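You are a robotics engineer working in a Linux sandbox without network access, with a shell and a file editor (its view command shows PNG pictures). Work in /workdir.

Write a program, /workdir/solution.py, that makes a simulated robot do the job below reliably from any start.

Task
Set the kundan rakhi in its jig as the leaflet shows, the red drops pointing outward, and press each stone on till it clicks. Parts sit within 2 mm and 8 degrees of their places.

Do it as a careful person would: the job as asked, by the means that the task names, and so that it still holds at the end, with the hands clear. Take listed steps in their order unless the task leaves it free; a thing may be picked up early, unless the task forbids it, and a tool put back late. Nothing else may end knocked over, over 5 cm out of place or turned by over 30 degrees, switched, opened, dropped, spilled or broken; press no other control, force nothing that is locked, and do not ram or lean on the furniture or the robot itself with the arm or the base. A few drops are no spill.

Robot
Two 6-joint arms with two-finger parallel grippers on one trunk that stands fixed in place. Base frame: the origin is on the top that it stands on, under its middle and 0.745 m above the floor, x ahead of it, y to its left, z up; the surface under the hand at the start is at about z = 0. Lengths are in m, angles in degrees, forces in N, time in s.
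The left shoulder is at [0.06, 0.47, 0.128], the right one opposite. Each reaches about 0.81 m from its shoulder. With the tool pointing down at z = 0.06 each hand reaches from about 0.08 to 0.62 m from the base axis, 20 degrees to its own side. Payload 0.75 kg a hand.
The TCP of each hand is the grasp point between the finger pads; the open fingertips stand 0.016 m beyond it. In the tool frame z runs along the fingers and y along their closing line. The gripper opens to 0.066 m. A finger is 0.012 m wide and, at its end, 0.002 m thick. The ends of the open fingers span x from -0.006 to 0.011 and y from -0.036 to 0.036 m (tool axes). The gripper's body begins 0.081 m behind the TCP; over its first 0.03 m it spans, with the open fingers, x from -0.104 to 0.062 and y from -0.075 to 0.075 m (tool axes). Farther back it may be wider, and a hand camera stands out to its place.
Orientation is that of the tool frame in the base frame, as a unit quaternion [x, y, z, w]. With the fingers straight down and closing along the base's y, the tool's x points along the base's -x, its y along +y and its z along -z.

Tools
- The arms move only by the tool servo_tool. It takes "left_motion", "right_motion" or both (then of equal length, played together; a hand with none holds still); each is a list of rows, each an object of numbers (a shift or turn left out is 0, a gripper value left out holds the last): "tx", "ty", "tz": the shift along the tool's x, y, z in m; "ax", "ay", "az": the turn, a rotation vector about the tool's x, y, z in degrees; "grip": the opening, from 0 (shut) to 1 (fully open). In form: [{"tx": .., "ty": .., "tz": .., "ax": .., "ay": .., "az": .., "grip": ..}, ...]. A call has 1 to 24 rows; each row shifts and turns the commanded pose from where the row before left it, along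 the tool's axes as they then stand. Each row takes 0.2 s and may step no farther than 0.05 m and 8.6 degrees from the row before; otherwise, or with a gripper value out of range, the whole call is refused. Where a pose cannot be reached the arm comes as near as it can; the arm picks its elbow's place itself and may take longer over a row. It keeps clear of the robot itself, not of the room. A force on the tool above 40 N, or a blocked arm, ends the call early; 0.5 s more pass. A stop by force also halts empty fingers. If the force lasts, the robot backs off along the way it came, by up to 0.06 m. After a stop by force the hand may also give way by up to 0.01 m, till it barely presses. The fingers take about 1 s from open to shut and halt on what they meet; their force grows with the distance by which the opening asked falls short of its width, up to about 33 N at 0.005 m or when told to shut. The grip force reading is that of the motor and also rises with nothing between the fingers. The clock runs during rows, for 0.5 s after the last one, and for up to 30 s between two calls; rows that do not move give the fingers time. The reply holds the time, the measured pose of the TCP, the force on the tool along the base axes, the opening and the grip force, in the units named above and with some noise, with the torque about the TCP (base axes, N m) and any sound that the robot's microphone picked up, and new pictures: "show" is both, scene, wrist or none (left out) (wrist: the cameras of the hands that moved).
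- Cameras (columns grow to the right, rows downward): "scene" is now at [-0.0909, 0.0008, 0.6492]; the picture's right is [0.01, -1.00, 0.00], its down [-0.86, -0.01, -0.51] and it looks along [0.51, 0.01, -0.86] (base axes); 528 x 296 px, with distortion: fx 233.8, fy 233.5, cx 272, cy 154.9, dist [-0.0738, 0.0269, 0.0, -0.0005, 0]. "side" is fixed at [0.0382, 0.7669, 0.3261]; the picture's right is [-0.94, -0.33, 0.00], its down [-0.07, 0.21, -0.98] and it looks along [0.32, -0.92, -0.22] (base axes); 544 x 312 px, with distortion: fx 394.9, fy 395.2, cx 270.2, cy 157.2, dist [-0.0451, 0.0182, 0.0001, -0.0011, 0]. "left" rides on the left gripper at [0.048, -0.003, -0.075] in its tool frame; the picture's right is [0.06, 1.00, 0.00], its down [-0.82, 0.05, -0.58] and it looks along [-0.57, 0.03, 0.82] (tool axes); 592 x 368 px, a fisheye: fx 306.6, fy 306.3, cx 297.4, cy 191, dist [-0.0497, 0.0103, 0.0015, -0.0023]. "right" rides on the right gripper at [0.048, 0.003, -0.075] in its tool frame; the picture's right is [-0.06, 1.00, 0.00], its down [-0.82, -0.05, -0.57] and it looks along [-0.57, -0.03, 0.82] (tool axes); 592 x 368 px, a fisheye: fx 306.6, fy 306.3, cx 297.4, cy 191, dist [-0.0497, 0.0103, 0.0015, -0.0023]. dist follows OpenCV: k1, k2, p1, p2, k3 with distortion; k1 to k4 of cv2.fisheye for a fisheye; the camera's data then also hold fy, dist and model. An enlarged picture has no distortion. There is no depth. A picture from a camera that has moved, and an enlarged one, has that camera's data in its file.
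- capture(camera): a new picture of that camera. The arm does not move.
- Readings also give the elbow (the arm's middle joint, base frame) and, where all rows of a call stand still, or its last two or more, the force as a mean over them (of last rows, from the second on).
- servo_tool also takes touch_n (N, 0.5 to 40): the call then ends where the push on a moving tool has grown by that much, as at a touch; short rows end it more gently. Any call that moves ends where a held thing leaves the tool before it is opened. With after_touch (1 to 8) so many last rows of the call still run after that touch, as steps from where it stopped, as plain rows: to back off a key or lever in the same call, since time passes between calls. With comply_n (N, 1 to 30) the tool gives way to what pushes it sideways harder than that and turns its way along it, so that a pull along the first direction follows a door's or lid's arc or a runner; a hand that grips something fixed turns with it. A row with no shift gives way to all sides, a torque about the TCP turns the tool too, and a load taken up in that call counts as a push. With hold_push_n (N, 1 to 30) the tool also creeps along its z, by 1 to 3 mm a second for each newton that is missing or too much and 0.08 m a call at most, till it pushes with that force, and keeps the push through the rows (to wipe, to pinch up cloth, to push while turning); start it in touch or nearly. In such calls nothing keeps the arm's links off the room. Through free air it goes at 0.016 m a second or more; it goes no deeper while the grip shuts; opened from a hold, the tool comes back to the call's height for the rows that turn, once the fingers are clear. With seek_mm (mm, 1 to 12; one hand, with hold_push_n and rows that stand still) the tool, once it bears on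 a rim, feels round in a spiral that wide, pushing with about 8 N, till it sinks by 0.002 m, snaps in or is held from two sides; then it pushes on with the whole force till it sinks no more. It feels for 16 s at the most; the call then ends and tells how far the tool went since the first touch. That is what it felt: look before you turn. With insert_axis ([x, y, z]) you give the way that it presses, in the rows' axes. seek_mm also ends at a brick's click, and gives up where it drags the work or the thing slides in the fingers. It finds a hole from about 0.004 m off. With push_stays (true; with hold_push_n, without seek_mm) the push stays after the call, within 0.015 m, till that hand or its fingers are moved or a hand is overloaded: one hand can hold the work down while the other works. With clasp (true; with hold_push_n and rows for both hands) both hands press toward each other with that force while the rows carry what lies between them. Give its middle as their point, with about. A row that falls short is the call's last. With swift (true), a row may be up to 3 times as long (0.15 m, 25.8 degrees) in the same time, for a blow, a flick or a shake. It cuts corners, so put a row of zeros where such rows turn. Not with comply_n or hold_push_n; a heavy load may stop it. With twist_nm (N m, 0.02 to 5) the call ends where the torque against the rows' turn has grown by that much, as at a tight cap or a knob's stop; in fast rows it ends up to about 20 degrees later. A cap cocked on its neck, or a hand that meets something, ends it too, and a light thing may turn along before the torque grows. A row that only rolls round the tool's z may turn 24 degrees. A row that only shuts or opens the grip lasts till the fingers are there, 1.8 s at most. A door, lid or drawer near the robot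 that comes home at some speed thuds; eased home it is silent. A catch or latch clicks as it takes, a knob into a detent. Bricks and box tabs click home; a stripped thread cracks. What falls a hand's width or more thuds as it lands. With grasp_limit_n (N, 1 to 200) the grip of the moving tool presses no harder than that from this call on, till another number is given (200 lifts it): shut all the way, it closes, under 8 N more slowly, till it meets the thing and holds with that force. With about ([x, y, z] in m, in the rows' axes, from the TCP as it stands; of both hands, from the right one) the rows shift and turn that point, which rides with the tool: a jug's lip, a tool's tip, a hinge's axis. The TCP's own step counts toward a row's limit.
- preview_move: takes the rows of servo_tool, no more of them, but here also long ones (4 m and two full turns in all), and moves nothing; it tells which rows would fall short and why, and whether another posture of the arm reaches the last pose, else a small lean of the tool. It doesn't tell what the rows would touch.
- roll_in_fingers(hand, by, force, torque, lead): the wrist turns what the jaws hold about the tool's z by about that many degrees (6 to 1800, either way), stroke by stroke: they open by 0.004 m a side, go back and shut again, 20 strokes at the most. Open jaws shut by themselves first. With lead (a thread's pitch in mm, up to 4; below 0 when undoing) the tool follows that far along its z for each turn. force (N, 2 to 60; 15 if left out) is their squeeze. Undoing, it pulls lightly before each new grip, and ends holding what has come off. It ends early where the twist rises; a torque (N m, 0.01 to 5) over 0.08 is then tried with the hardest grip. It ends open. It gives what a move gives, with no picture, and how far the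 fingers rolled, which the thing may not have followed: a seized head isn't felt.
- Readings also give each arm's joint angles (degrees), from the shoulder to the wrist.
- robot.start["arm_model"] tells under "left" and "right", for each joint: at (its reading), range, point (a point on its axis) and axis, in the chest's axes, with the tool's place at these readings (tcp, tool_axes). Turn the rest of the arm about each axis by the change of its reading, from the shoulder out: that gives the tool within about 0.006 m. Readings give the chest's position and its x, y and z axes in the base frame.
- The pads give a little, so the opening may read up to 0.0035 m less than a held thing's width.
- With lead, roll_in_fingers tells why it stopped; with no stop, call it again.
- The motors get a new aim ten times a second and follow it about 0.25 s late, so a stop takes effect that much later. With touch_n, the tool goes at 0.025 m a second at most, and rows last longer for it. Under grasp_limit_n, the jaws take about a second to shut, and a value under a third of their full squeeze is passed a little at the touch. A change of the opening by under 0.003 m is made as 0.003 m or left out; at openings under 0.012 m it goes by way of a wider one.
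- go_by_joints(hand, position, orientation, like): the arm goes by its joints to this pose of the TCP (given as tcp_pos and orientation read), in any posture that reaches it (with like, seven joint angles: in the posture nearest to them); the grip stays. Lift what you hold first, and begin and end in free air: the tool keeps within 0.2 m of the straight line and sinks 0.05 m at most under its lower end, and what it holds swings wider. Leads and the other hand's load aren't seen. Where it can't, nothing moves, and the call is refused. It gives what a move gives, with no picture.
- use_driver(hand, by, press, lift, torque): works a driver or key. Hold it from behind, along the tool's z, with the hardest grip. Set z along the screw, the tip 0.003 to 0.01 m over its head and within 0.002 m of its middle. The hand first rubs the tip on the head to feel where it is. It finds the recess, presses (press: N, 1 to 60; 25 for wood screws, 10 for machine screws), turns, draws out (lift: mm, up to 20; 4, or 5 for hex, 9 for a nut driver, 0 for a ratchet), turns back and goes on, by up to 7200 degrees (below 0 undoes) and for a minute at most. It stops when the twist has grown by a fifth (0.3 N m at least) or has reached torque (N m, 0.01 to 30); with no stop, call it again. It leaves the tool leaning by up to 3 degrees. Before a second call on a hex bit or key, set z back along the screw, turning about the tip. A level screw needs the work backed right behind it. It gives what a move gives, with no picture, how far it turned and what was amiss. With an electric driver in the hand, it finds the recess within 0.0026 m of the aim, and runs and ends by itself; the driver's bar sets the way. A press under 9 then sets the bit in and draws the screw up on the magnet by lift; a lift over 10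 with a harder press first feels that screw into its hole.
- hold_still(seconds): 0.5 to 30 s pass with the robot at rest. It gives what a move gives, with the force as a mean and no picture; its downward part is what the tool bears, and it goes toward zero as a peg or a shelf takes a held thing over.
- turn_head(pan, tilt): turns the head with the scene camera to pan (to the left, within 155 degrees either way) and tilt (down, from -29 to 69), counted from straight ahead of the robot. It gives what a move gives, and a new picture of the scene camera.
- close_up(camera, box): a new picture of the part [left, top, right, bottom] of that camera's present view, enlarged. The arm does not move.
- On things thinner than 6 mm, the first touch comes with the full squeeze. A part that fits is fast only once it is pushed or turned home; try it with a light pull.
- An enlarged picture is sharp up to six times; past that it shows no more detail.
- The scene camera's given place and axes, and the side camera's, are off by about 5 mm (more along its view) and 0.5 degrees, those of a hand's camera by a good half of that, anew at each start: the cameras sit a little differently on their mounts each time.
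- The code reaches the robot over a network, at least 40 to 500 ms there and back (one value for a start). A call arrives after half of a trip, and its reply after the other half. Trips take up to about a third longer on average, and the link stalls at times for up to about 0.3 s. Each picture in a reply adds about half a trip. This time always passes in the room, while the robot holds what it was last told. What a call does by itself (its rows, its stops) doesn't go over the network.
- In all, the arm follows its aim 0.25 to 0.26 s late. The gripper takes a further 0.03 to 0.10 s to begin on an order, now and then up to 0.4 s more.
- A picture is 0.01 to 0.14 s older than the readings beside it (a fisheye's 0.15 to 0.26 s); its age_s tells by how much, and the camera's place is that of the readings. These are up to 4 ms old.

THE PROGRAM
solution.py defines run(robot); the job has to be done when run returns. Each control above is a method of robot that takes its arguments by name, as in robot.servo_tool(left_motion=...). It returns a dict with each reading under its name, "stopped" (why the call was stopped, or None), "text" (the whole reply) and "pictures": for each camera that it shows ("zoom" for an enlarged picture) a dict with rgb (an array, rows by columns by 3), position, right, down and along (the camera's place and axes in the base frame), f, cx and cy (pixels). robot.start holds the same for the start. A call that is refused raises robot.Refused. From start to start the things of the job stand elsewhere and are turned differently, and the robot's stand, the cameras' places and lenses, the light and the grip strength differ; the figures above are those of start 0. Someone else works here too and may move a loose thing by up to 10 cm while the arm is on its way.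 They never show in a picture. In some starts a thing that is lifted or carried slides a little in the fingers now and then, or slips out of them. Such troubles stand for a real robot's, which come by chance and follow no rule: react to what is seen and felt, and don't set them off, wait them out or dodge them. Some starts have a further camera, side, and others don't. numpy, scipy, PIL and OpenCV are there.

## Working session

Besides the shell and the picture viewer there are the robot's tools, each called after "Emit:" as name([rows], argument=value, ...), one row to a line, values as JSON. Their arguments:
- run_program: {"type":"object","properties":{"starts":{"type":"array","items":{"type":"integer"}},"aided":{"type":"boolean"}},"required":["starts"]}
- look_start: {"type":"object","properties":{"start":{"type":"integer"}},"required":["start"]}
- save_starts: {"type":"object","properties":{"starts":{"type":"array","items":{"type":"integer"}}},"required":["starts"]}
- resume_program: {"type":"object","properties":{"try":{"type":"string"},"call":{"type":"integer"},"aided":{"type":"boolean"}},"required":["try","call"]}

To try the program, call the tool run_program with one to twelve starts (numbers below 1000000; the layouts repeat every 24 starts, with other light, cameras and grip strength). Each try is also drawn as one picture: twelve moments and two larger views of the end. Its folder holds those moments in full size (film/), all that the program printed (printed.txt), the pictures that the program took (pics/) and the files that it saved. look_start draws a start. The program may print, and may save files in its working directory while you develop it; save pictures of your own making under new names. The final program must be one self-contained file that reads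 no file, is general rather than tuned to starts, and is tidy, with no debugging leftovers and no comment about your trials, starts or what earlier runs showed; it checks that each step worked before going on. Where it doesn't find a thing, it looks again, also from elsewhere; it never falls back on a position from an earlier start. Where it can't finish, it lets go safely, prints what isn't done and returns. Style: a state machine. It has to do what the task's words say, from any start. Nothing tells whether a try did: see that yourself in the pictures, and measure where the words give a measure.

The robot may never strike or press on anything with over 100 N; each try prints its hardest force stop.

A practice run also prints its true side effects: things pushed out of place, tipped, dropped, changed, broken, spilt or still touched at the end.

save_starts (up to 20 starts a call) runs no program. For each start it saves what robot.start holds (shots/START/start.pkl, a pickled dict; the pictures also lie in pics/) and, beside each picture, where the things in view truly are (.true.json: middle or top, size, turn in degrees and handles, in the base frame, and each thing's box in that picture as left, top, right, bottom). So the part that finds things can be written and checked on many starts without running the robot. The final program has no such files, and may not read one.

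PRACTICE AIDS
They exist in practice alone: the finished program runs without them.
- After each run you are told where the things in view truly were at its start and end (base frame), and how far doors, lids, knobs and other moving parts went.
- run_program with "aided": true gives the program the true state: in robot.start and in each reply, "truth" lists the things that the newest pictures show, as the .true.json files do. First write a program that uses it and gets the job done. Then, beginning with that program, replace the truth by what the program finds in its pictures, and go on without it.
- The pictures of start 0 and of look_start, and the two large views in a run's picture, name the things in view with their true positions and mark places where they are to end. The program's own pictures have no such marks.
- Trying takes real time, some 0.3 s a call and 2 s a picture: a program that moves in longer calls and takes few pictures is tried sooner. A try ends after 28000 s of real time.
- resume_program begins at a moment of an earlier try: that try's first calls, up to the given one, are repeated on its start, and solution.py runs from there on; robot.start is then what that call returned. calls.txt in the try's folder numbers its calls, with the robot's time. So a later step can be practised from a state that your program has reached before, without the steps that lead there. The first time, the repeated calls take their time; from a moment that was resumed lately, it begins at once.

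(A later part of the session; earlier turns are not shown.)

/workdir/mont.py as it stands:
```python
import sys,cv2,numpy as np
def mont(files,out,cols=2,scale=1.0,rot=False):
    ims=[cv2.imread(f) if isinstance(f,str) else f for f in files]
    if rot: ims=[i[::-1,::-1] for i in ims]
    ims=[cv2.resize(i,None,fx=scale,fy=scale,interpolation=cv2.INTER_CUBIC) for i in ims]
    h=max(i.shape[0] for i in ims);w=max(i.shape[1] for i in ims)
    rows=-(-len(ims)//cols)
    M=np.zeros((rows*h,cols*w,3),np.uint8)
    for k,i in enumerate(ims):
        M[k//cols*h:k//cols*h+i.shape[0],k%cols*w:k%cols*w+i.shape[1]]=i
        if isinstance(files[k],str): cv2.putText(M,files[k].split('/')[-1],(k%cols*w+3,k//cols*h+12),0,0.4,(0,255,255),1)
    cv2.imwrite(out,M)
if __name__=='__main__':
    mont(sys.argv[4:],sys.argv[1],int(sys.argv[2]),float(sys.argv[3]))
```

View /tmp/a.png

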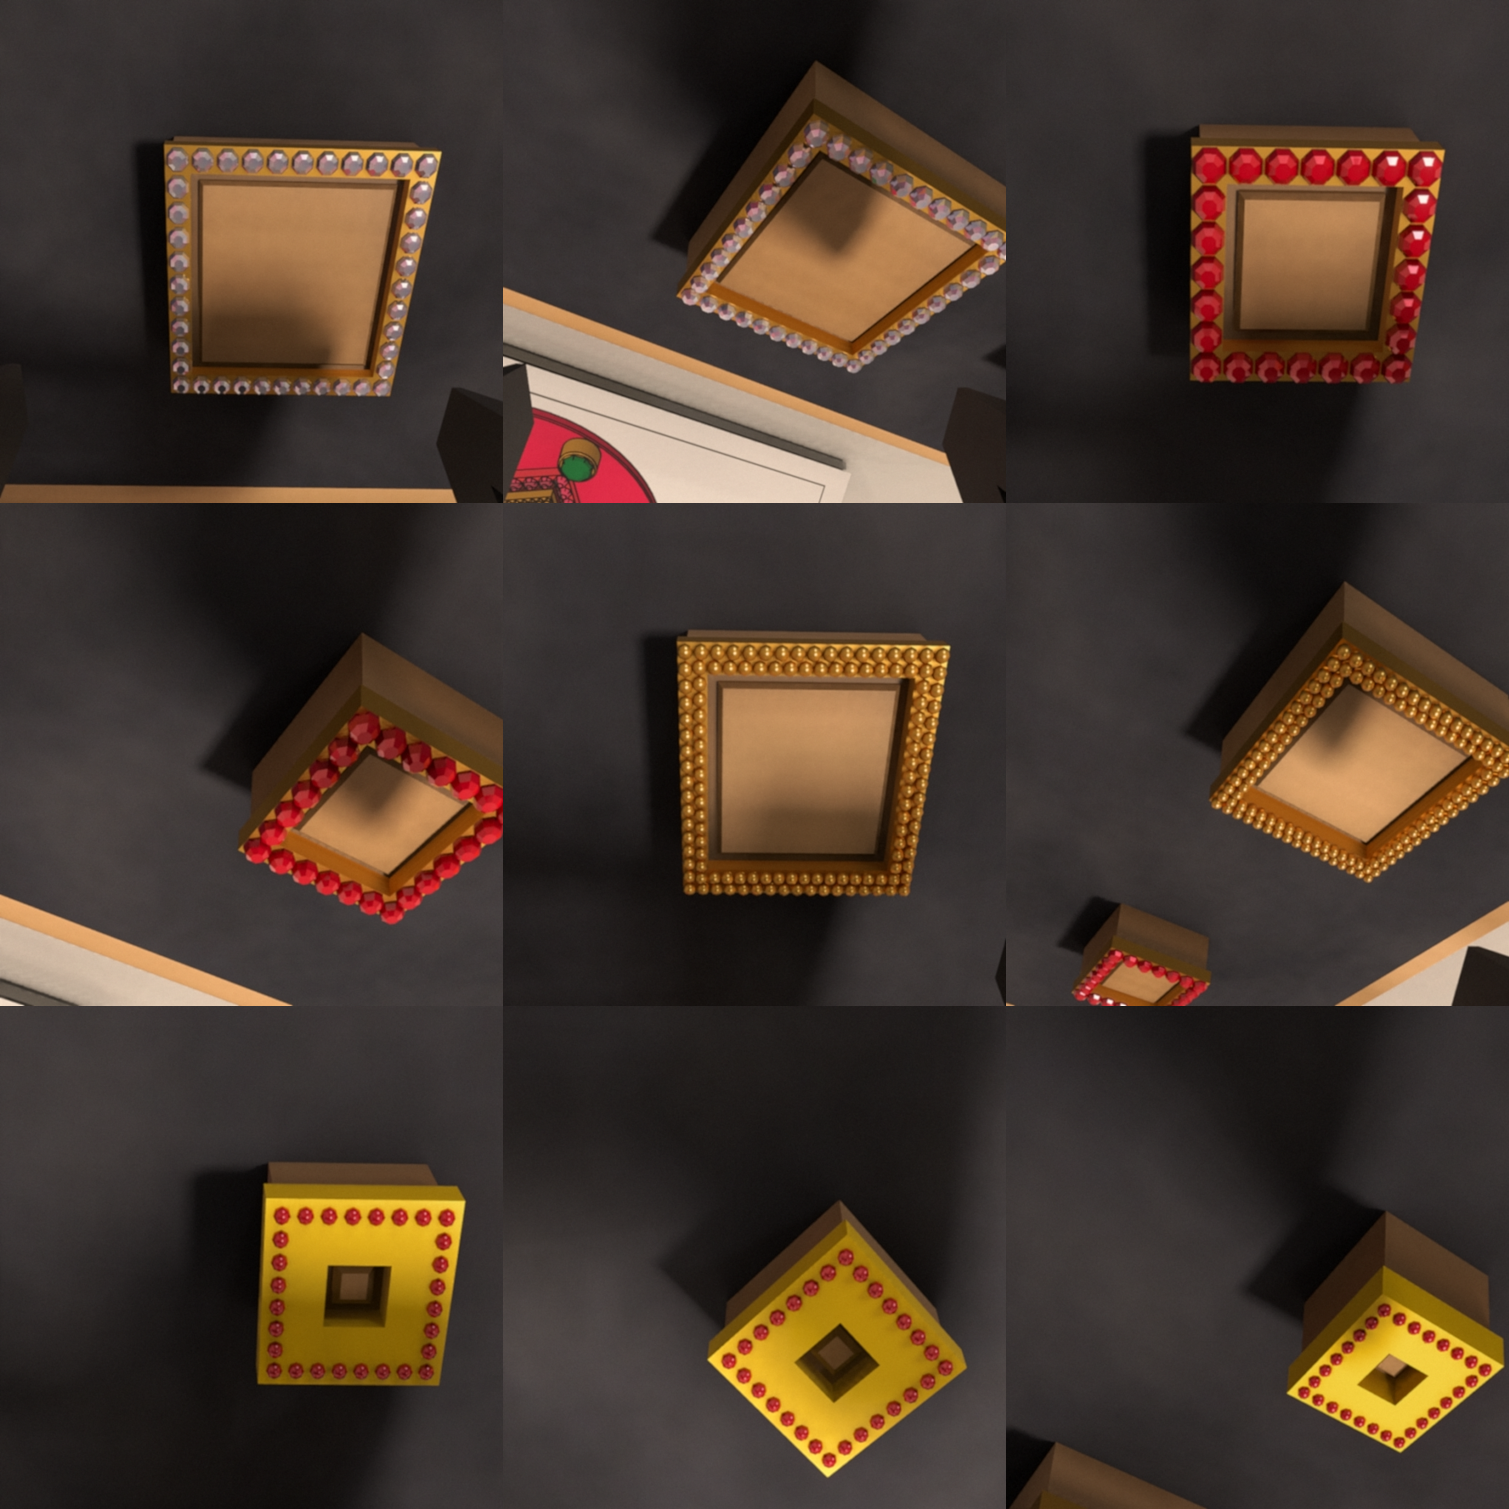

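View /tmp/b.png

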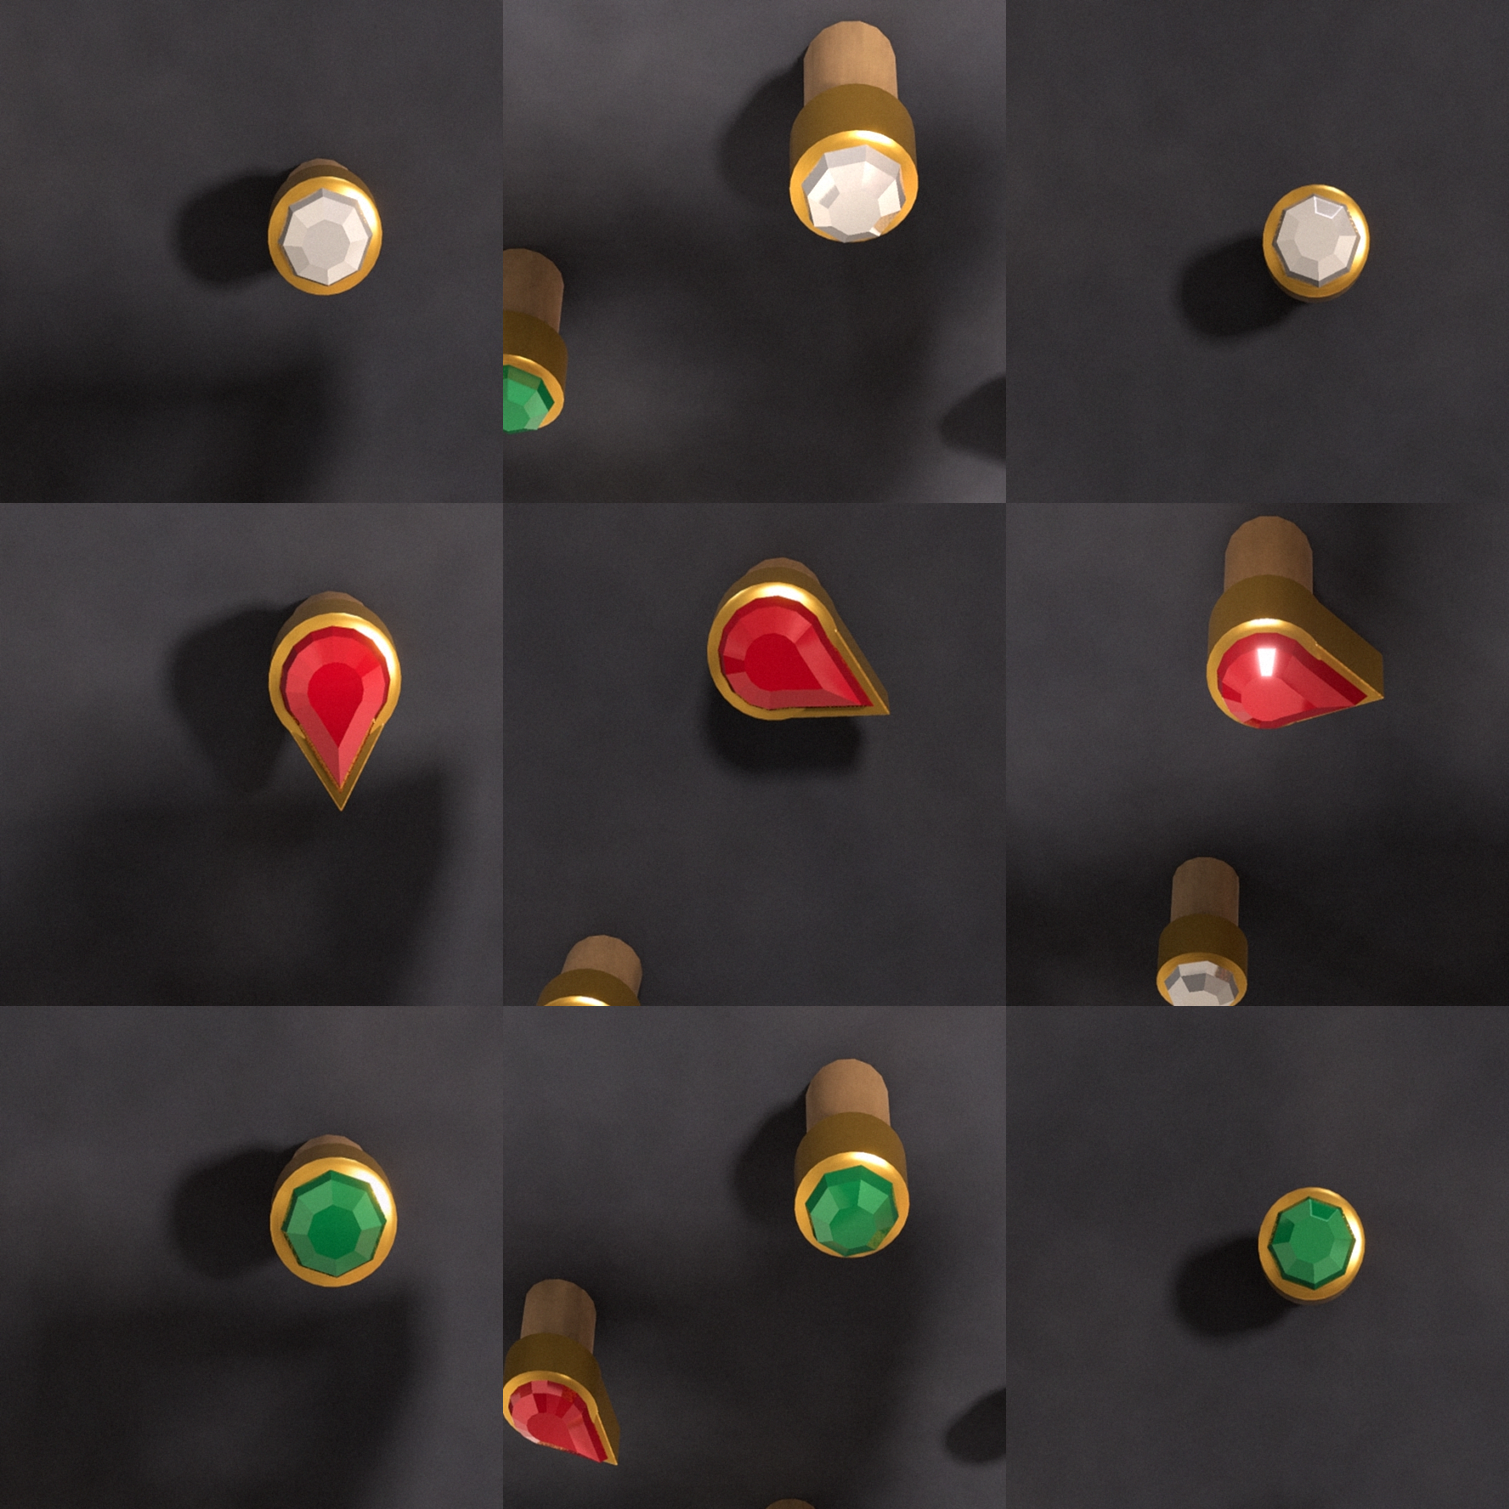

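View /tmp/c.png

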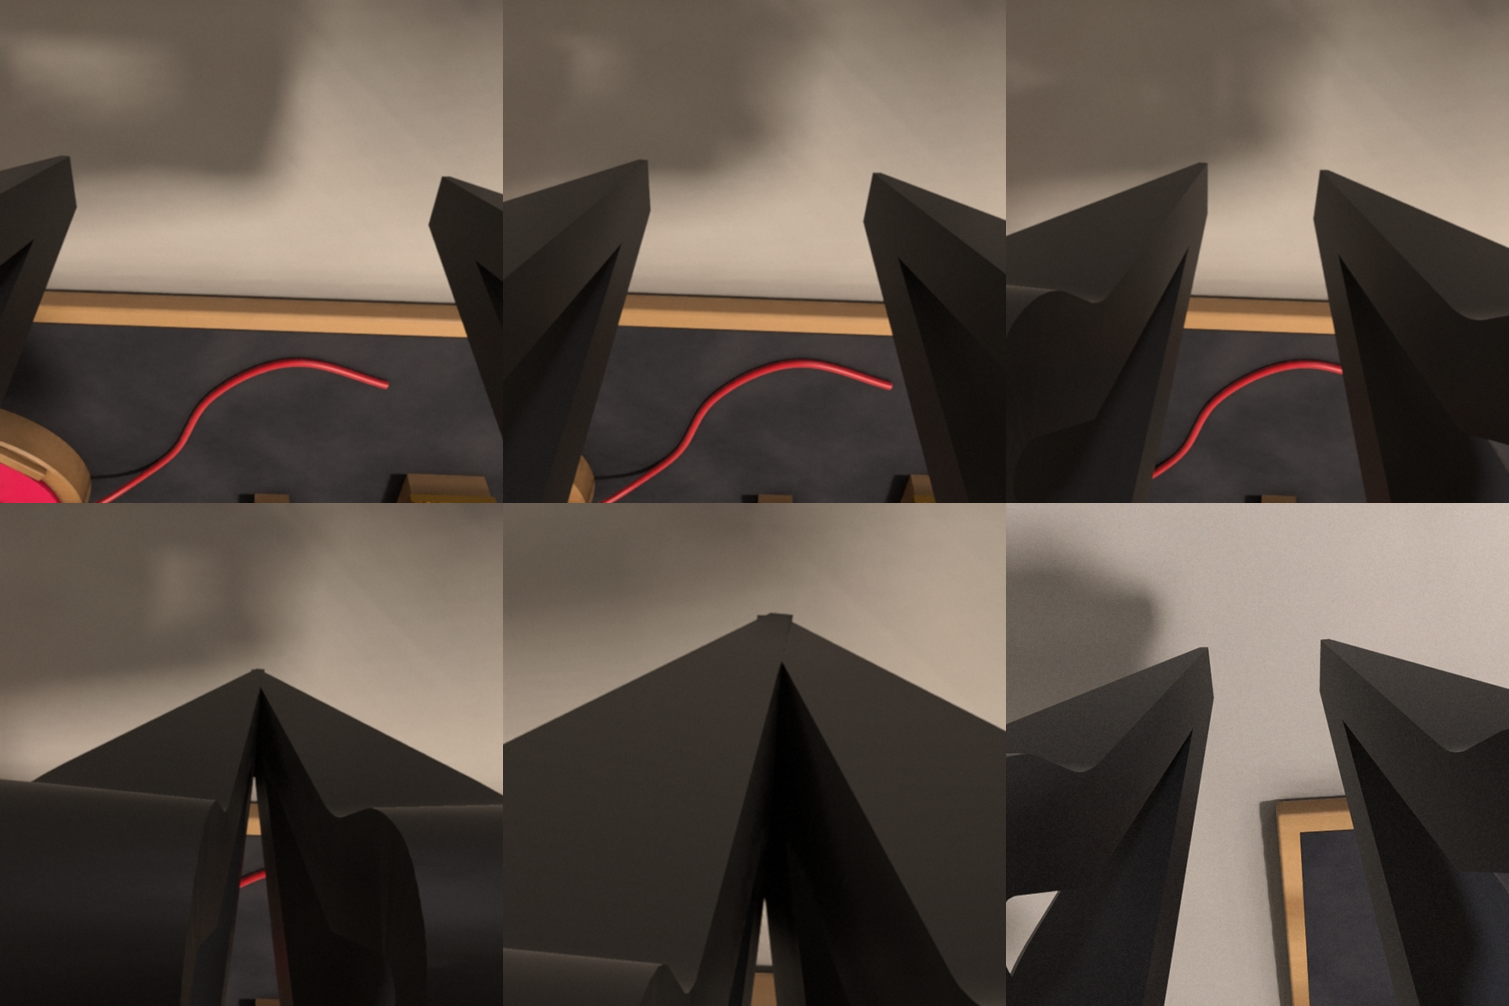

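```bash
cd /workdir; cat > vis.py <<'E'
import numpy as np, cv2
from scipy.spatial.transform import Rotation as Rot
# material -> (log G/B, log R/G, log brightness)
MAT=dict(mat=(0,0,0),finger=(0,0,0),table=(0,0,1.),wood=(.4,.3,0),gold=(.85,.3,0),felt=(-.7,1.5,0),step=(-.45,1.3,0),ruby=(-.2,1.3,0),clear=(0,0,0),green=(.7,-.9,0),none=(np.nan,)*3)
def pose(R=np.eye(3),t=(0,0,0)):
    T=np.eye(4);T[:3,:3]=R;T[:3,3]=t;return T
def inv(T): return pose(T[:3,:3].T,-T[:3,:3].T@T[:3,3])
def app(T,P): return P@T[:3,:3].T+T[:3,3]
def rot(ax,d): return Rot.from_euler(ax,d,degrees=True).as_matrix()
def expm(v): return pose(Rot.from_rotvec(v[3:]).as_matrix(),v[:3])
def logm(T): return np.r_[T[:3,3],Rot.from_matrix(T[:3,:3]).as_rotvec()]
def ring(r,z,n=24,at=(0,0),ph=0.):
    a=ph+np.arange(n)*2*np.pi/n
    return np.c_[at[0]+r*np.cos(a),at[1]+r*np.sin(a),np.full(n,z)]
def box(x0,x1,y0,y1,z0,z1): return np.array([[x,y,z] for x in(x0,x1) for y in(y0,y1) for z in(z0,z1)],float)
def sq(h,z): return np.array([[h,h,z],[-h,h,z],[-h,-h,z],[h,-h,z]],float)
class Pic:
    def __init__(s,p,blur=1.0):
        s.rgb=p['rgb'];s.f=p['f'];s.c=np.array([p['cx'],p['cy']]);s.h,s.w=s.rgb.shape[:2]
        s.T=pose(Rot.from_matrix(np.array([p['right'],p['down'],p['along']]).T).as_matrix(),np.array(p['position'])*1e3)
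        l=np.log(cv2.GaussianBlur(s.rgb.astype(np.float32),(0,0),blur)+10)
        s.ch=np.dstack([l[...,1]-l[...,2],l[...,0]-l[...,1],l.mean(2)])
    def proj(s,X): return X[...,:2]/np.maximum(X[...,2:],5)*s.f+s.c
def contours(pic,solids,spacing=3.0,back='mat'):
    """solids: list of (points in camera frame, material, use) back to front"""
    lab=np.zeros((pic.h,pic.w),np.int32);out=[];off=0
    for k,(X,m,use) in enumerate(solids):
        u=pic.proj(X)
        if not(u[:,0].max()<0 or u[:,1].max()<0 or u[:,0].min()>pic.w or u[:,1].min()>pic.h):
            i=cv2.convexHull(u.astype(np.float32),returnPoints=False)[:,0]
            cv2.fillConvexPoly(lab,np.round(u[i]*16).astype(np.int32),k+1,cv2.LINE_8,4)
            if use:
                j=np.roll(i,-1);d=u[j]-u[i];L=np.hypot(*d.T);cum=np.r_[0,np.cumsum(L)]
                n=max(6,int(cum[-1]/spacing));at=(np.arange(n)+.5)*cum[-1]/n
                e=np.searchsorted(cum,at)-1;t=(at-cum[e])/L[e]
                out.append(np.c_[np.full(n,k+1),off+i[e],off+j[e],t,d[e,1]/L[e],-d[e,0]/L[e]])
        off+=len(X)
    if not out: return None
    o=np.vstack(out);k,i,j=o[:,:3].astype(int).T;t=o[:,3:4];n=o[:,4:]
    V=np.vstack([s[0] for s in solids]);u=pic.proj(V[i]*(1-t)+V[j]*t)
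    ok=(u>5).all(1)&(u[:,0]<pic.w-6)&(u[:,1]<pic.h-6)
    k,i,j,t,n,u=[a[ok] for a in(k,i,j,t,n,u)]
    def L(d):
        q=np.round(u+n*d).astype(int);return lab[q[:,1],q[:,0]]
    col=np.array([MAT[back]]+[MAT[s[1]] for s in solids])
    a,b=L(-2),L(2);a2,b2=L(-3.5),L(3.5)
    d=col[b]-col[k]
    ch=np.where(abs(d[:,0])>=.3,0,np.where(abs(d[:,1])>=.6,1,2));dc=d[np.arange(len(d)),ch]
    ok=(a==k)&(b<k)&(abs(dc)>.2)&(col[a2]==col[k]).all(1)&(col[b2]==col[b]).all(1)
    gold=np.array([False]+[s[1]=='gold' for s in solids])
    return dict(k=k[ok],i=i[ok],j=j[ok],t=t[ok],n=n[ok],u=u[ok],ch=ch[ok],dc=dc[ok],grow=(gold[k]*1.-gold[b])[ok],lab=lab)
def measure(pic,c,rng):
    s=np.arange(-rng-1,rng+2,dtype=np.float32);n=c['n'];tan=n[:,::-1]*[1,-1];N=len(n)
    prof=0
    for a in(-1,1):
        q=((c['u']+a*tan)[:,None]+n[:,None]*s[:,None]).astype(np.float32)
        prof=prof+cv2.remap(pic.ch,q[...,0],q[...,1],cv2.INTER_LINEAR,borderMode=cv2.BORDER_REPLICATE)[np.arange(N),:,c['ch']]/2
    g=(prof[:,2:]-prof[:,:-2])/2/c['dc'][:,None];x=s[1:-1]
    peak=(g[:,1:-1]>=g[:,:-2])&(g[:,1:-1]>g[:,2:])
    sc=np.where(peak,np.minimum(g[:,1:-1],.25)*np.exp(-.5*(x[1:-1]/rng)**2),0)
    m=sc.argmax(1)+1;r=np.arange(N)
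    g0,g1,g2=g[r,m-1],g[r,m],g[r,m+1]
    d=x[m]+.5*(g0-g2)/np.minimum(g0-2*g1+g2,-1e-9)
    good=sc.max(1)>.05
    return np.where(good,d,0),np.where(good,np.minimum(g1/.15,1),0)
def draw(pic,c,d=None,w=None,z=2):
    im=cv2.resize(pic.rgb[...,::-1],None,fx=z,fy=z,interpolation=cv2.INTER_CUBIC)
    for k,u in enumerate(c['u']):
        col=(0,255,0) if w is None or (w[k]>0 and abs(d[k])<1.2) else (255,0,255)
        cv2.circle(im,tuple(np.round(((u+.5)*z-.5)*4).astype(int)),3,col,-1,cv2.LINE_AA,2)
    return im
E
cat > calib.py <<'E'
from vis import *
from scipy.optimize import least_squares
def bundle(pics,Ts,build,par,free,rngs=(8,5,3,3),back='mat',prior=None,verbose=True):
    """Ts: object pose in camera; build(par,view)-> [(pts,mat,use)]"""
    par=dict(par);par.setdefault('grow',0.)
    for rng in rngs:
        obs=[]
        for v,(p,T) in enumerate(zip(pics,Ts)):
            S=build(par,v);c=contours(p,[(app(T,X),m,u) for X,m,u in S],back=back);d,w=measure(p,c,rng)
            obs.append((c,c['u']+c['n']*d[:,None],w,d))
        def res(x):
            P=dict(par);P.update(zip(free,x[:len(free)]));o=[]
            for v,(p,T) in enumerate(zip(pics,Ts)):
                V=np.vstack([s[0] for s in build(P,v)]);c,m,w,_=obs[v]
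                dx=x[len(free)+6*v:][:6]*[1,1,1,.01,.01,.01];T2=T@expm(dx)
                X=app(T2,V[c['i']]*(1-c['t'])+V[c['j']]*c['t'])
                o.append((((p.proj(X)-m)*c['n']).sum(1)+P['grow']*c['grow'])*w)
                o.append(dx*[.01,.01,.01,1,1,1])
                if prior: o.append(prior(v,T2,P))
            return np.concatenate(o)
        x0=np.r_[[par[k] for k in free],np.zeros(6*len(pics))]
        r=least_squares(res,x0,loss='cauchy',f_scale=max(.5,rng/5),max_nfev=15)
        par.update(zip(free,r.x[:len(free)]))
        Ts=[T@expm(r.x[len(free)+6*v:][:6]*[1,1,1,.01,.01,.01]) for v,T in enumerate(Ts)]
    if verbose: print({k:round(float(par[k]),3) for k in free},'med',np.median(abs(r.fun)).round(3),[round(float(((o[2]>0)&(abs(o[3])<1.2)).mean()),2) for o in obs])
    return par,Ts,[draw(p,o[0],o[3],o[2]) for p,o in zip(pics,obs)]
E
cat > c1.py <<'E'
from calib import *
import pickle
from mont import mont
np.set_printoptions(precision=2,suppress=True,linewidth=200)
log=pickle.load(open('runs/006_start0/log.pkl','rb'))
pics=[Pic(r['pictures']['zoom']) for n,kw,r,note in log if n=='close_up']
par=dict(R=43,ra=37.5,rd=28.5,sr=2,sh=3,sc=.8,hs=17.3,ph=2.5,pz=13,cz=16,th=3,h2=12.8,h3=8.3,sch=.8)
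def stud(P,at,z0,z1): return np.vstack([ring(P['sr'],z0,16,at),ring(P['sr'],z1-P['sc'],16,at),ring(P['sr']-P['sc'],z1,16,at)])
def studs(P): return [(P['rd' if k%2 else 'ra']*np.cos(k*np.pi/4),P['rd' if k%2 else 'ra']*np.sin(k*np.pi/4)) for k in range(8)]
D=rot('z',45)
def build(P,v):
    S=[(ring(50,-3,48),'wood',False),(np.vstack([ring(P['R'],0,96),ring(P['R'],-P['th'],96)]),'felt',True)]
    for k in range(4): S.append((box(43,47.5,-10,10,-3,1)@rot('z',45+90*k).T,'none',False))
    for k in (1,-1): S.append((box(-3,3,42*k,50*k,-3,1),'none',False))
    S.append((np.vstack([sq(P['hs'],0),sq(P['hs'],3-P['sch']),sq(P['hs']-P['sch'],3)])@D.T,'step',True))
    for a in studs(P): S.append((stud(P,a,0,P['sh']),'gold',True))
    S.append((np.vstack([sq(P['ph'],9),sq(P['ph'],P['pz']-.6),sq(P['ph']-.6,P['pz'])])@D.T,'gold',True))
    S.append((stud(P,(0,0),P['pz'],P['cz']),'gold',True))
    return S
MAT['step']=(-.39,1.3,0)
B=pose(t=[298,65,27])
def init(p):
    T=inv(p.T)@B
    u=p.ch[...,0];felt=(u<-.25).astype(np.uint8)
    n,l,st,cen=cv2.connectedComponentsWithStats(1-felt)
    area=(p.f/120*2)**2*np.pi
    blobs=np.array([cen[i] for i in range(1,n) if .3*area<st[i,4]<5*area])
    X=np.array([[*a,1.5] for a in studs(par)]+[[0,0,12.5]])
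    q=p.proj(app(T,X));best=None
    for b in blobs:
        for a in q:
            if np.linalg.norm(b-a)>p.f*.17: continue
            d=np.linalg.norm((q+b-a)[:,None]-blobs,axis=2);s=np.exp(-(d.min(1)/(p.f*.03))**2).sum()
            if best is None or s>best[0]: best=(s,d)
    d=best[1];ok=d.min(1)<p.f*.05
    r=least_squares(lambda x:np.r_[(p.proj(app(T@expm(x),X[ok]))-blobs[d.argmin(1)[ok]]).ravel(),x*[.1,.1,.1,20,20,20]],np.zeros(6))
    return T@expm(r.x)
if __name__=='__main__':
    Ts=[init(p) for p in pics]
    sel=[0,1,2,3,5,6,7,8,9]
    par,T2,ims=bundle([pics[i] for i in sel],[Ts[i] for i in sel],build,par,['ra','rd','sr','sh','hs','ph','pz','cz','th'],rngs=(8,5,3,3))
    mont([ims[i] for i in (0,3,7,8)],'/tmp/a.png',2,0.7)
    out=[]
    for p,T in zip(pics,Ts):
        _,(T,),_=bundle([p],[T],build,par,[],verbose=False)
        C=B@inv(T)
        print('cam read',p.T[:3,3],'true-read',C[:3,3]-p.T[:3,3],'rot',Rot.from_matrix(C[:3,:3]@p.T[:3,:3].T).as_rotvec(degrees=True),' backing seen at',(p.T@T)[:3,3]-B[:3,3])
        out.append((p.T,C))
    pickle.dump(out,open('/tmp/c1.pkl','wb'))
E
time python3 c1.py
```

```text
{'ra': 37.55, 'rd': 28.486, 'sr': 2.006, 'sh': 3.236, 'hs': 17.567, 'ph': 2.496, 'pz': 13.466, 'cz': 16.536, 'th': 2.991} med 0.258 [0.75, 0.77, 0.73, 0.68, 0.68, 0.72, 0.72, 0.75, 0.57]
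cam read [270.6  60.2 155. ] true-read [-13.67  -9.    -1.85] rot [-0.6  -4.75 -1.67]  backing seen at [ 2.64 11.37 -0.95]
cam read [277.5  83.1 151. ] true-read [-12.09  -8.22  -1.47] rot [-0.41 -4.26 -1.68]  backing seen at [ 3.16  9.94 -0.68]
cam read [296.3  91.3 150.7] true-read [-11.43  -6.54   0.57] rot [-1.03 -4.48 -1.55]  backing seen at [ 2.16  9.02 -1.57]
cam read [317.   85.4 142. ] true-read [-10.39  -6.39   3.42] rot [-1.32 -4.64 -1.45]  backing seen at [ 1.14  8.79 -2.64]
cam read [292.9  92.  150.7] true-read [-11.56  -6.49   0.39] rot [-0.95 -4.49 -1.54]  backing seen at [ 2.29  8.88 -1.65]
cam read [270.8  59.2 143.1] true-read [-13.58  -9.58  -2.37] rot [-0.39 -4.72 -1.63]  backing seen at [ 3.62 11.39 -0.47]
cam read [280.7  41.8 141.7] true-read [-12.6  -13.44  -2.26] rot [ 0.73 -4.91 -1.94]  backing seen at [ 1.61 12.82 -0.3 ]
cam read [303.7  36.5 142.1] true-read [ -9.13 -13.27   1.1 ] rot [ 0.28 -3.99 -1.86]  backing seen at [-0.31 12.65 -1.21]
cam read [180.6  61.1 113. ] true-read [-15.4  -14.73   1.88] rot [-1.57 -2.71 -3.14]  backing seen at [ 9.82 24.34 -7.41]
cam read [180.6  61.1 113. ] true-read [-15.81 -15.13   0.92] rot [-1.48 -3.11 -3.05]  backing seen at [ 9.65 24.38 -7.38]
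cam read [180.6  61.1 113. ] true-read [-15.93 -14.38   1.44] rot [-1.66 -2.91 -3.23]  backing seen at [10.01 24.36 -7.41]
cam read [180.6  61.1 113. ] true-read [-15.45 -14.74   1.95] rot [-1.55 -2.71 -3.15]  backing seen at [ 9.87 24.35 -7.47]
cam read [281.4  62.2 150.5] true-read [-12.88  -8.89  -2.23] rot [-0.6  -4.54 -1.59]  backing seen at [ 2.85 10.84  0.43]
cam read [273.6  61.1 145.3] true-read [-13.53  -9.43  -2.4 ] rot [-0.51 -4.76 -1.71]  backing seen at [ 3.35 11.46 -0.2 ]
cam read [261.2  60.5 140.8] true-read [-13.83 -10.91  -4.06] rot [ 0.05 -5.19 -1.81]  backing seen at [ 3.18 12.24 -0.07]
cam read [269.7  61.5 145.9] true-read [-13.22 -10.76  -3.05] rot [ 0.17 -4.75 -1.74]  backing seen at [ 3.03 11.51 -0.01]
cam read [271.7  71.8 142.3] true-read [-12.31 -10.41  -2.9 ] rot [-0.01 -4.5  -1.78]  backing seen at [ 3.24 11.49  0.22]
cam read [271.6  64.3 150.4] true-read [-12.98 -10.51  -2.81] rot [ 0.12 -4.65 -1.72]  backing seen at [ 2.72 11.28  0.01]
cam read [271.6  51.5 150. ] true-read [-13.8  -10.56  -2.08] rot [-0.02 -4.72 -1.54]  backing seen at [ 3.05 11.54 -0.79]
cam read [271.4  59.4 140.9] true-read [-13.53  -9.73  -2.31] rot [-0.34 -4.73 -1.68]  backing seen at [ 3.71 11.43 -0.51]
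cam read [269.8  61.9 149. ] true-read [-13.12 -10.7   -3.15] rot [ 0.22 -4.83 -1.69]  backing seen at [ 2.55 11.31  0.06]
cam read [271.2  60.1 146.9] true-read [-13.55  -9.28  -2.31] rot [-0.49 -4.72 -1.62]  backing seen at [ 3.31 11.29 -0.47]
cam read [271.1  60.  141.7] true-read [-13.31  -9.41  -2.15] rot [-0.51 -4.64 -1.61]  backing seen at [ 3.64 11.42 -0.58]
cam read [270.2  61.6 144.1] true-read [-13.19 -10.88  -3.27] rot [ 0.25 -4.79 -1.72]  backing seen at [ 3.1  11.46  0.2 ]
real	0m26.298s
user	0m28.796s
sys	0m0.457s
```

View /tmp/a.png

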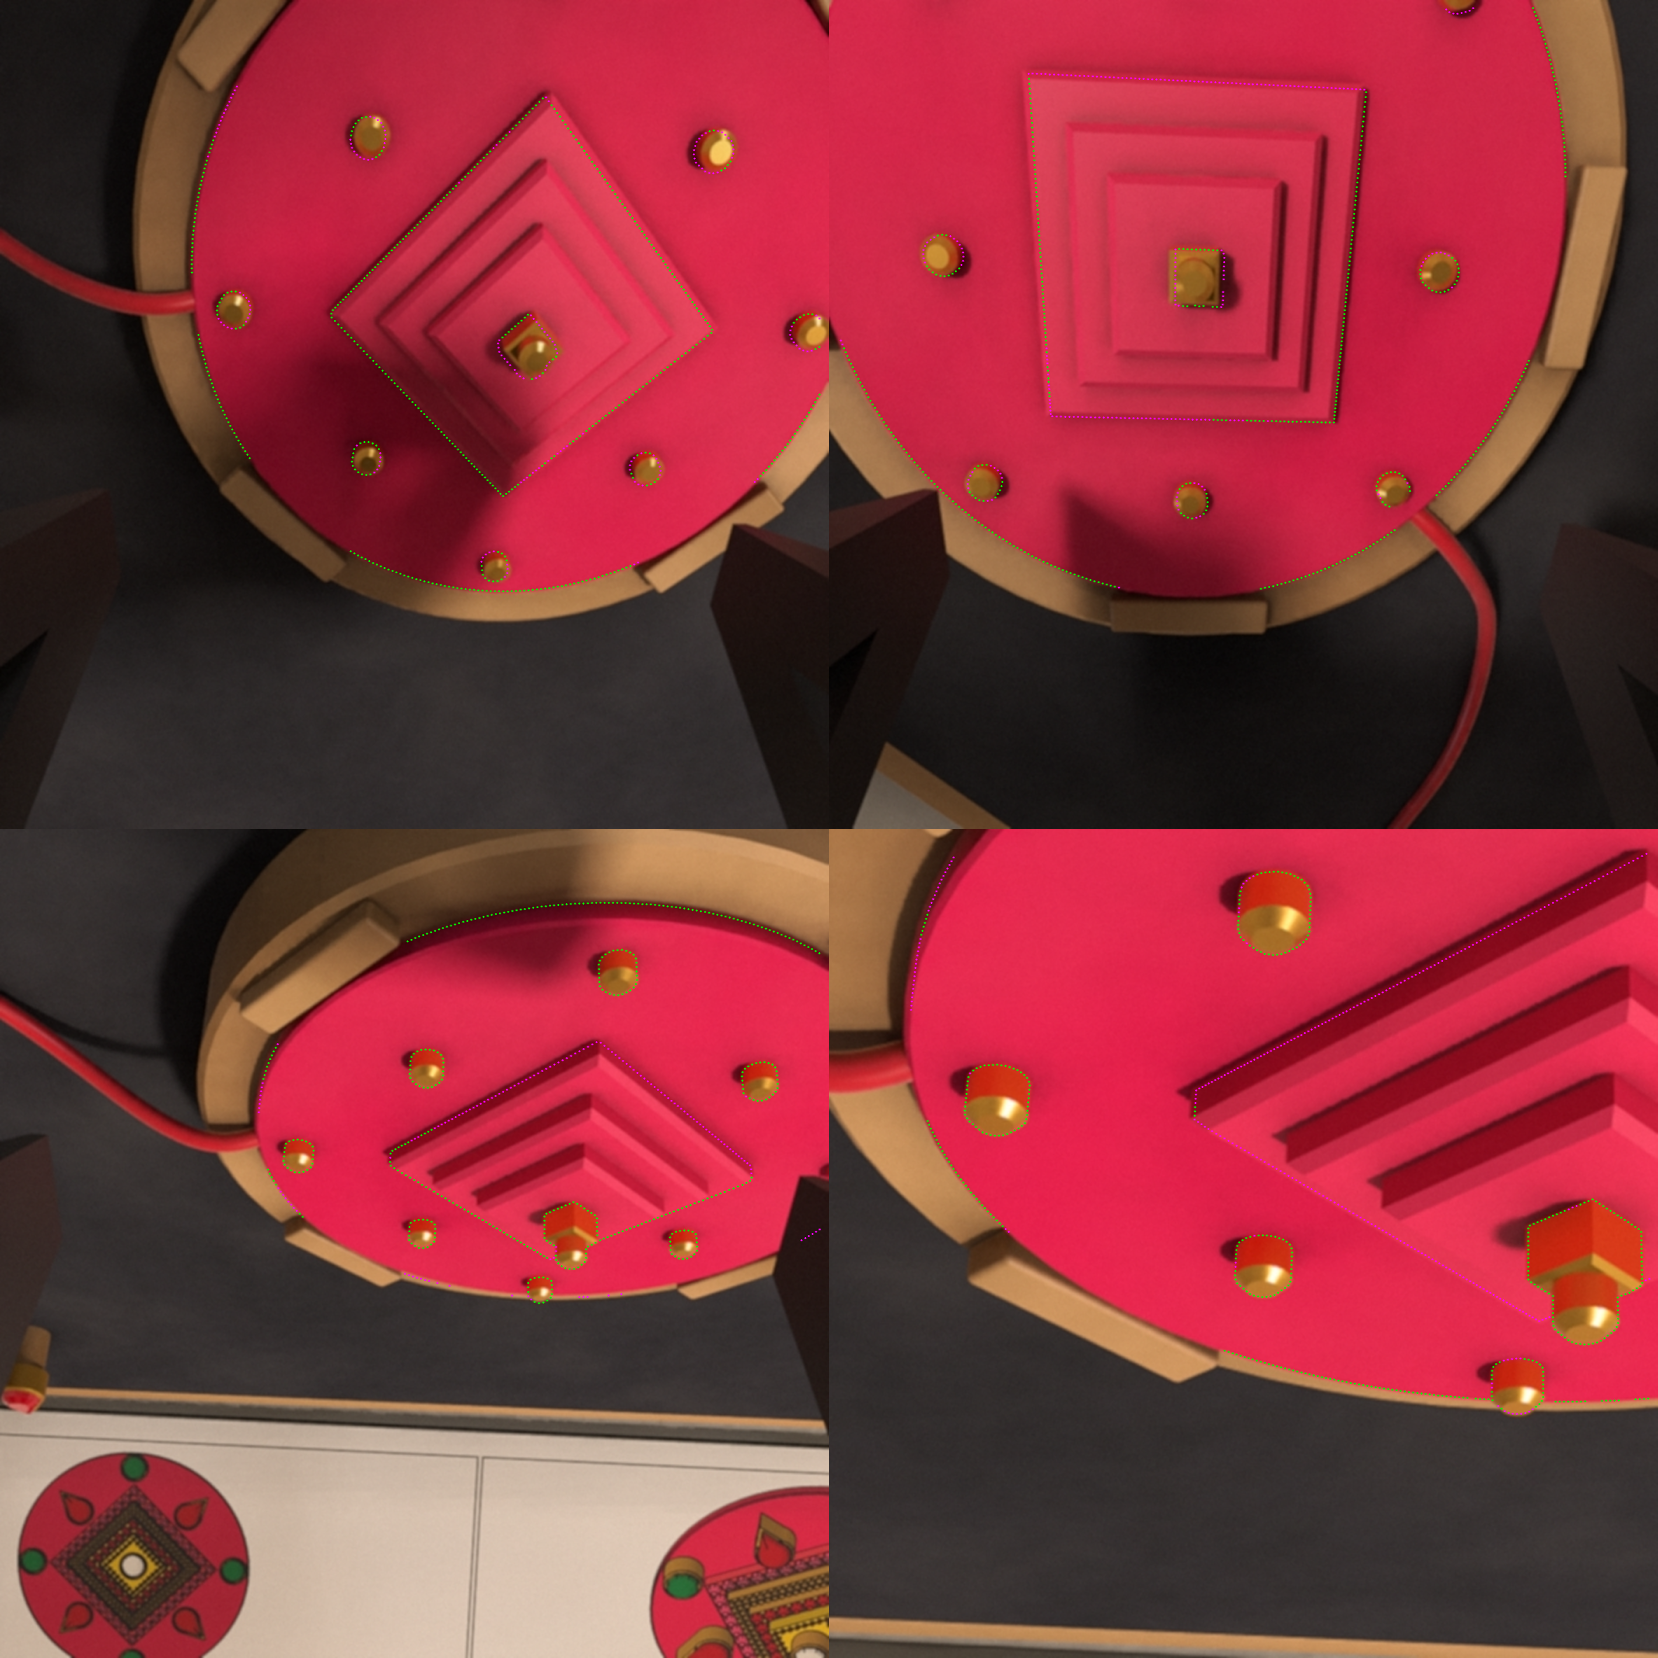

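```bash
cd /workdir; cat > calib.py <<'E'
from vis import *
def bundle(pics,Ts,build,par,free,rngs=(8,5,3,3,2),back='mat',prior=None,verbose=True,sig=None):
    """Ts: object pose in camera; build(par,view)-> [(pts,mat,use)]"""
    par=dict(par);par.setdefault('grow',0.);Ts=list(Ts);T0=list(Ts);nf=len(free);nv=len(pics)
    sig=np.array([10,10,10,.1,.1,.1]) if sig is None else np.array(sig)
    for rng in rngs:
        obs=[]
        for v,(p,T) in enumerate(zip(pics,Ts)):
            S=build(par,v);c=contours(p,[(app(T,X),m,u) for X,m,u in S],back=back);d,w=measure(p,c,rng)
            obs.append((c,c['u']+c['n']*d[:,None],w,d))
        def res(P,v,T,V=None):
            if V is None: V=np.vstack([s[0] for s in build(P,v)])
            c,m,w,_=obs[v];X=app(T,V[c['i']]*(1-c['t'])+V[c['j']]*c['t'])
            return ((pics[v].proj(X)-m)*c['n']).sum(1)+P['grow']*c['grow']
        for it in range(4):
            H=np.zeros((nf+6*nv,)*2);g=np.zeros(nf+6*nv);allr=[]
            for v in range(nv):
                V=np.vstack([s[0] for s in build(par,v)]);r=res(par,v,Ts[v],V)
                Jm=np.zeros((len(r),nf+6))
                for a,k in enumerate(free): Jm[:,a]=(res({**par,k:par[k]+1e-4},v,Ts[v])-r)/1e-4
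                for a in range(6): Jm[:,nf+a]=(res(par,v,Ts[v]@expm(np.eye(6)[a]*1e-5),V)-r)/1e-5
                w=obs[v][2]/(1+(r/max(.6,rng/2.5/(1+it*.3)))**2)**2
                ix=np.r_[:nf,nf+6*v:nf+6*v+6]
                H[np.ix_(ix,ix)]+=Jm.T@(Jm*w[:,None]);g[ix]+=Jm.T@(r*w);allr.append(r[obs[v][2]>0])
                ix=ix[nf:];H[ix,ix]+=1/sig**2;g[ix]+=logm(inv(T0[v])@Ts[v])/sig**2
            H[np.arange(nf),np.arange(nf)]+=1
            x=-np.linalg.solve(H,g)
            for a,k in enumerate(free): par[k]+=x[a]
            Ts=[T@expm(x[nf+6*v:][:6]) for v,T in enumerate(Ts)]
    if verbose: print({k:(round(float(par[k]),2),round(float(np.sqrt(np.linalg.inv(H)[a,a])),2)) for a,k in enumerate(free)},'med',np.median(abs(np.concatenate(allr))).round(3),[round(float(((o[2]>0)&(abs(o[3])<1.2)).mean()),2) for o in obs])
    return par,Ts,[draw(p,o[0],o[3],o[2]) for p,o in zip(pics,obs)]
E
sed -i "s/'step',True))/'step',False))/; s/'sh','hs','ph'/'sh','ph'/; s/rngs=(8,5,3,3))/rngs=(10,8,5,3,3,2))/; s/\[\],verbose=False/[],verbose=False,rngs=(10,8,5,3,3,2)/" c1.py; time python3 c1.py
```

```text
Traceback (most recent call last):
  File "/workdir/c1.py", line 39, in <module>
    Ts=[init(p) for p in pics]
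        ~~~~^^^
  File "/workdir/c1.py", line 36, in init
    r=least_squares(lambda x:np.r_[(p.proj(app(T@expm(x),X[ok]))-blobs[d.argmin(1)[ok]]).ravel(),x*[.1,.1,.1,20,20,20]],np.zeros(6))
      ^^^^^^^^^^^^^
NameError: name 'least_squares' is not defined

real	0m1.336s
user	0m0.643s
sys	0m0.147s
```

```bash
cd /workdir; sed -i '1a from scipy.optimize import least_squares' calib.py; time python3 c1.py
```

```text
{'ra': (37.58, 0.02), 'rd': (28.53, 0.01), 'sr': (1.99, 0.01), 'sh': (3.32, 0.03), 'ph': (2.49, 0.01), 'pz': (13.58, 0.05), 'cz': (16.66, 0.04), 'th': (3.02, 0.06)} med 0.226 [0.83, 0.88, 0.91, 0.9, 0.83, 0.76, 0.78, 0.9, 0.86]
cam read [270.6  60.2 155. ] true-read [-12.88 -10.65  -2.46] rot [ 0.05 -4.61 -1.59]  backing seen at [ 2.22 11.51 -0.37]
cam read [277.5  83.1 151. ] true-read [-12.84  -9.45  -1.8 ] rot [ 0.06 -4.6  -1.69]  backing seen at [ 3.18 10.16 -0.48]
cam read [296.3  91.3 150.7] true-read [-12.35  -7.71   0.57] rot [-0.58 -4.85 -1.47]  backing seen at [ 2.25  9.21 -1.51]
cam read [317.   85.4 142. ] true-read [-7.78 -8.28  3.19] rot [-0.62 -3.52 -1.71]  backing seen at [ 0.88  9.12 -2.41]
cam read [292.9  92.  150.7] true-read [-12.15  -7.61   0.43] rot [-0.51 -4.74 -1.59]  backing seen at [ 2.35  9.05 -1.62]
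cam read [270.8  59.2 143.1] true-read [-12.9  -10.49  -2.94] rot [ 0.01 -4.61 -1.64]  backing seen at [ 3.19 11.47  0.1 ]
cam read [280.7  41.8 141.7] true-read [-10.8  -12.67  -1.16] rot [ 0.31 -4.09 -1.86]  backing seen at [ 1.45 12.81 -0.71]
cam read [303.7  36.5 142.1] true-read [ -8.02 -12.99   1.29] rot [ 0.15 -3.45 -2.05]  backing seen at [-0.47 12.62 -1.28]
cam read [180.6  61.1 113. ] true-read [-15.66 -14.68   2.17] rot [-1.58 -2.7  -3.17]  backing seen at [10.08 24.41 -7.67]
cam read [180.6  61.1 113. ] true-read [-15.84 -15.25   1.32] rot [-1.4  -3.01 -3.06]  backing seen at [ 9.81 24.42 -7.58]
cam read [180.6  61.1 113. ] true-read [-17.06 -14.47  -0.1 ] rot [-1.61 -3.74 -3.23]  backing seen at [ 9.88 24.37 -7.79]
cam read [180.6  61.1 113. ] true-read [-15.71 -14.7    2.27] rot [-1.59 -2.69 -3.17]  backing seen at [10.14 24.42 -7.73]
cam read [281.4  62.2 150.5] true-read [-12.88 -10.91  -2.92] rot [ 0.24 -4.63 -1.62]  backing seen at [ 2.65 11.09  0.89]
cam read [273.6  61.1 145.3] true-read [-12.86 -10.8   -2.82] rot [ 0.05 -4.61 -1.63]  backing seen at [ 3.03 11.61  0.2 ]
cam read [261.2  60.5 140.8] true-read [-12.67 -11.2   -3.11] rot [ 0.14 -4.61 -1.67]  backing seen at [ 3.15 12.23 -0.53]
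cam read [269.7  61.5 145.9] true-read [-12.81 -10.59  -2.8 ] rot [ 0.08 -4.58 -1.68]  backing seen at [ 2.98 11.49 -0.11]
cam read [271.7  71.8 142.3] true-read [-12.3  -10.86  -2.86] rot [ 0.19 -4.49 -1.78]  backing seen at [ 3.23 11.55  0.18]
cam read [271.6  64.3 150.4] true-read [-12.68 -10.55  -2.67] rot [ 0.12 -4.54 -1.67]  backing seen at [ 2.67 11.29 -0.06]
cam read [271.6  51.5 150. ] true-read [-13.23  -9.99  -3.04] rot [-0.19 -4.75 -1.76]  backing seen at [ 2.41 11.44  0.27]
cam read [271.4  59.4 140.9] true-read [-12.89 -10.58  -2.86] rot [ 0.06 -4.64 -1.71]  backing seen at [ 3.29 11.5   0.03]
cam read [269.8  61.9 149. ] true-read [-12.66 -10.58  -2.94] rot [ 0.15 -4.65 -1.66]  backing seen at [ 2.47 11.3  -0.  ]
cam read [271.2  60.1 146.9] true-read [-12.89 -10.53  -2.84] rot [ 0.03 -4.6  -1.59]  backing seen at [ 2.93 11.42  0.04]
cam read [271.1  60.  141.7] true-read [-12.86 -10.36  -2.85] rot [-0.06 -4.62 -1.75]  backing seen at [ 3.23 11.55  0.04]
cam read [270.2  61.6 144.1] true-read [-12.77 -10.67  -3.  ] rot [ 0.13 -4.61 -1.67]  backing seen at [ 3.05 11.44  0.09]
real	0m3.979s
user	0m3.731s
sys	0m0.232s
```

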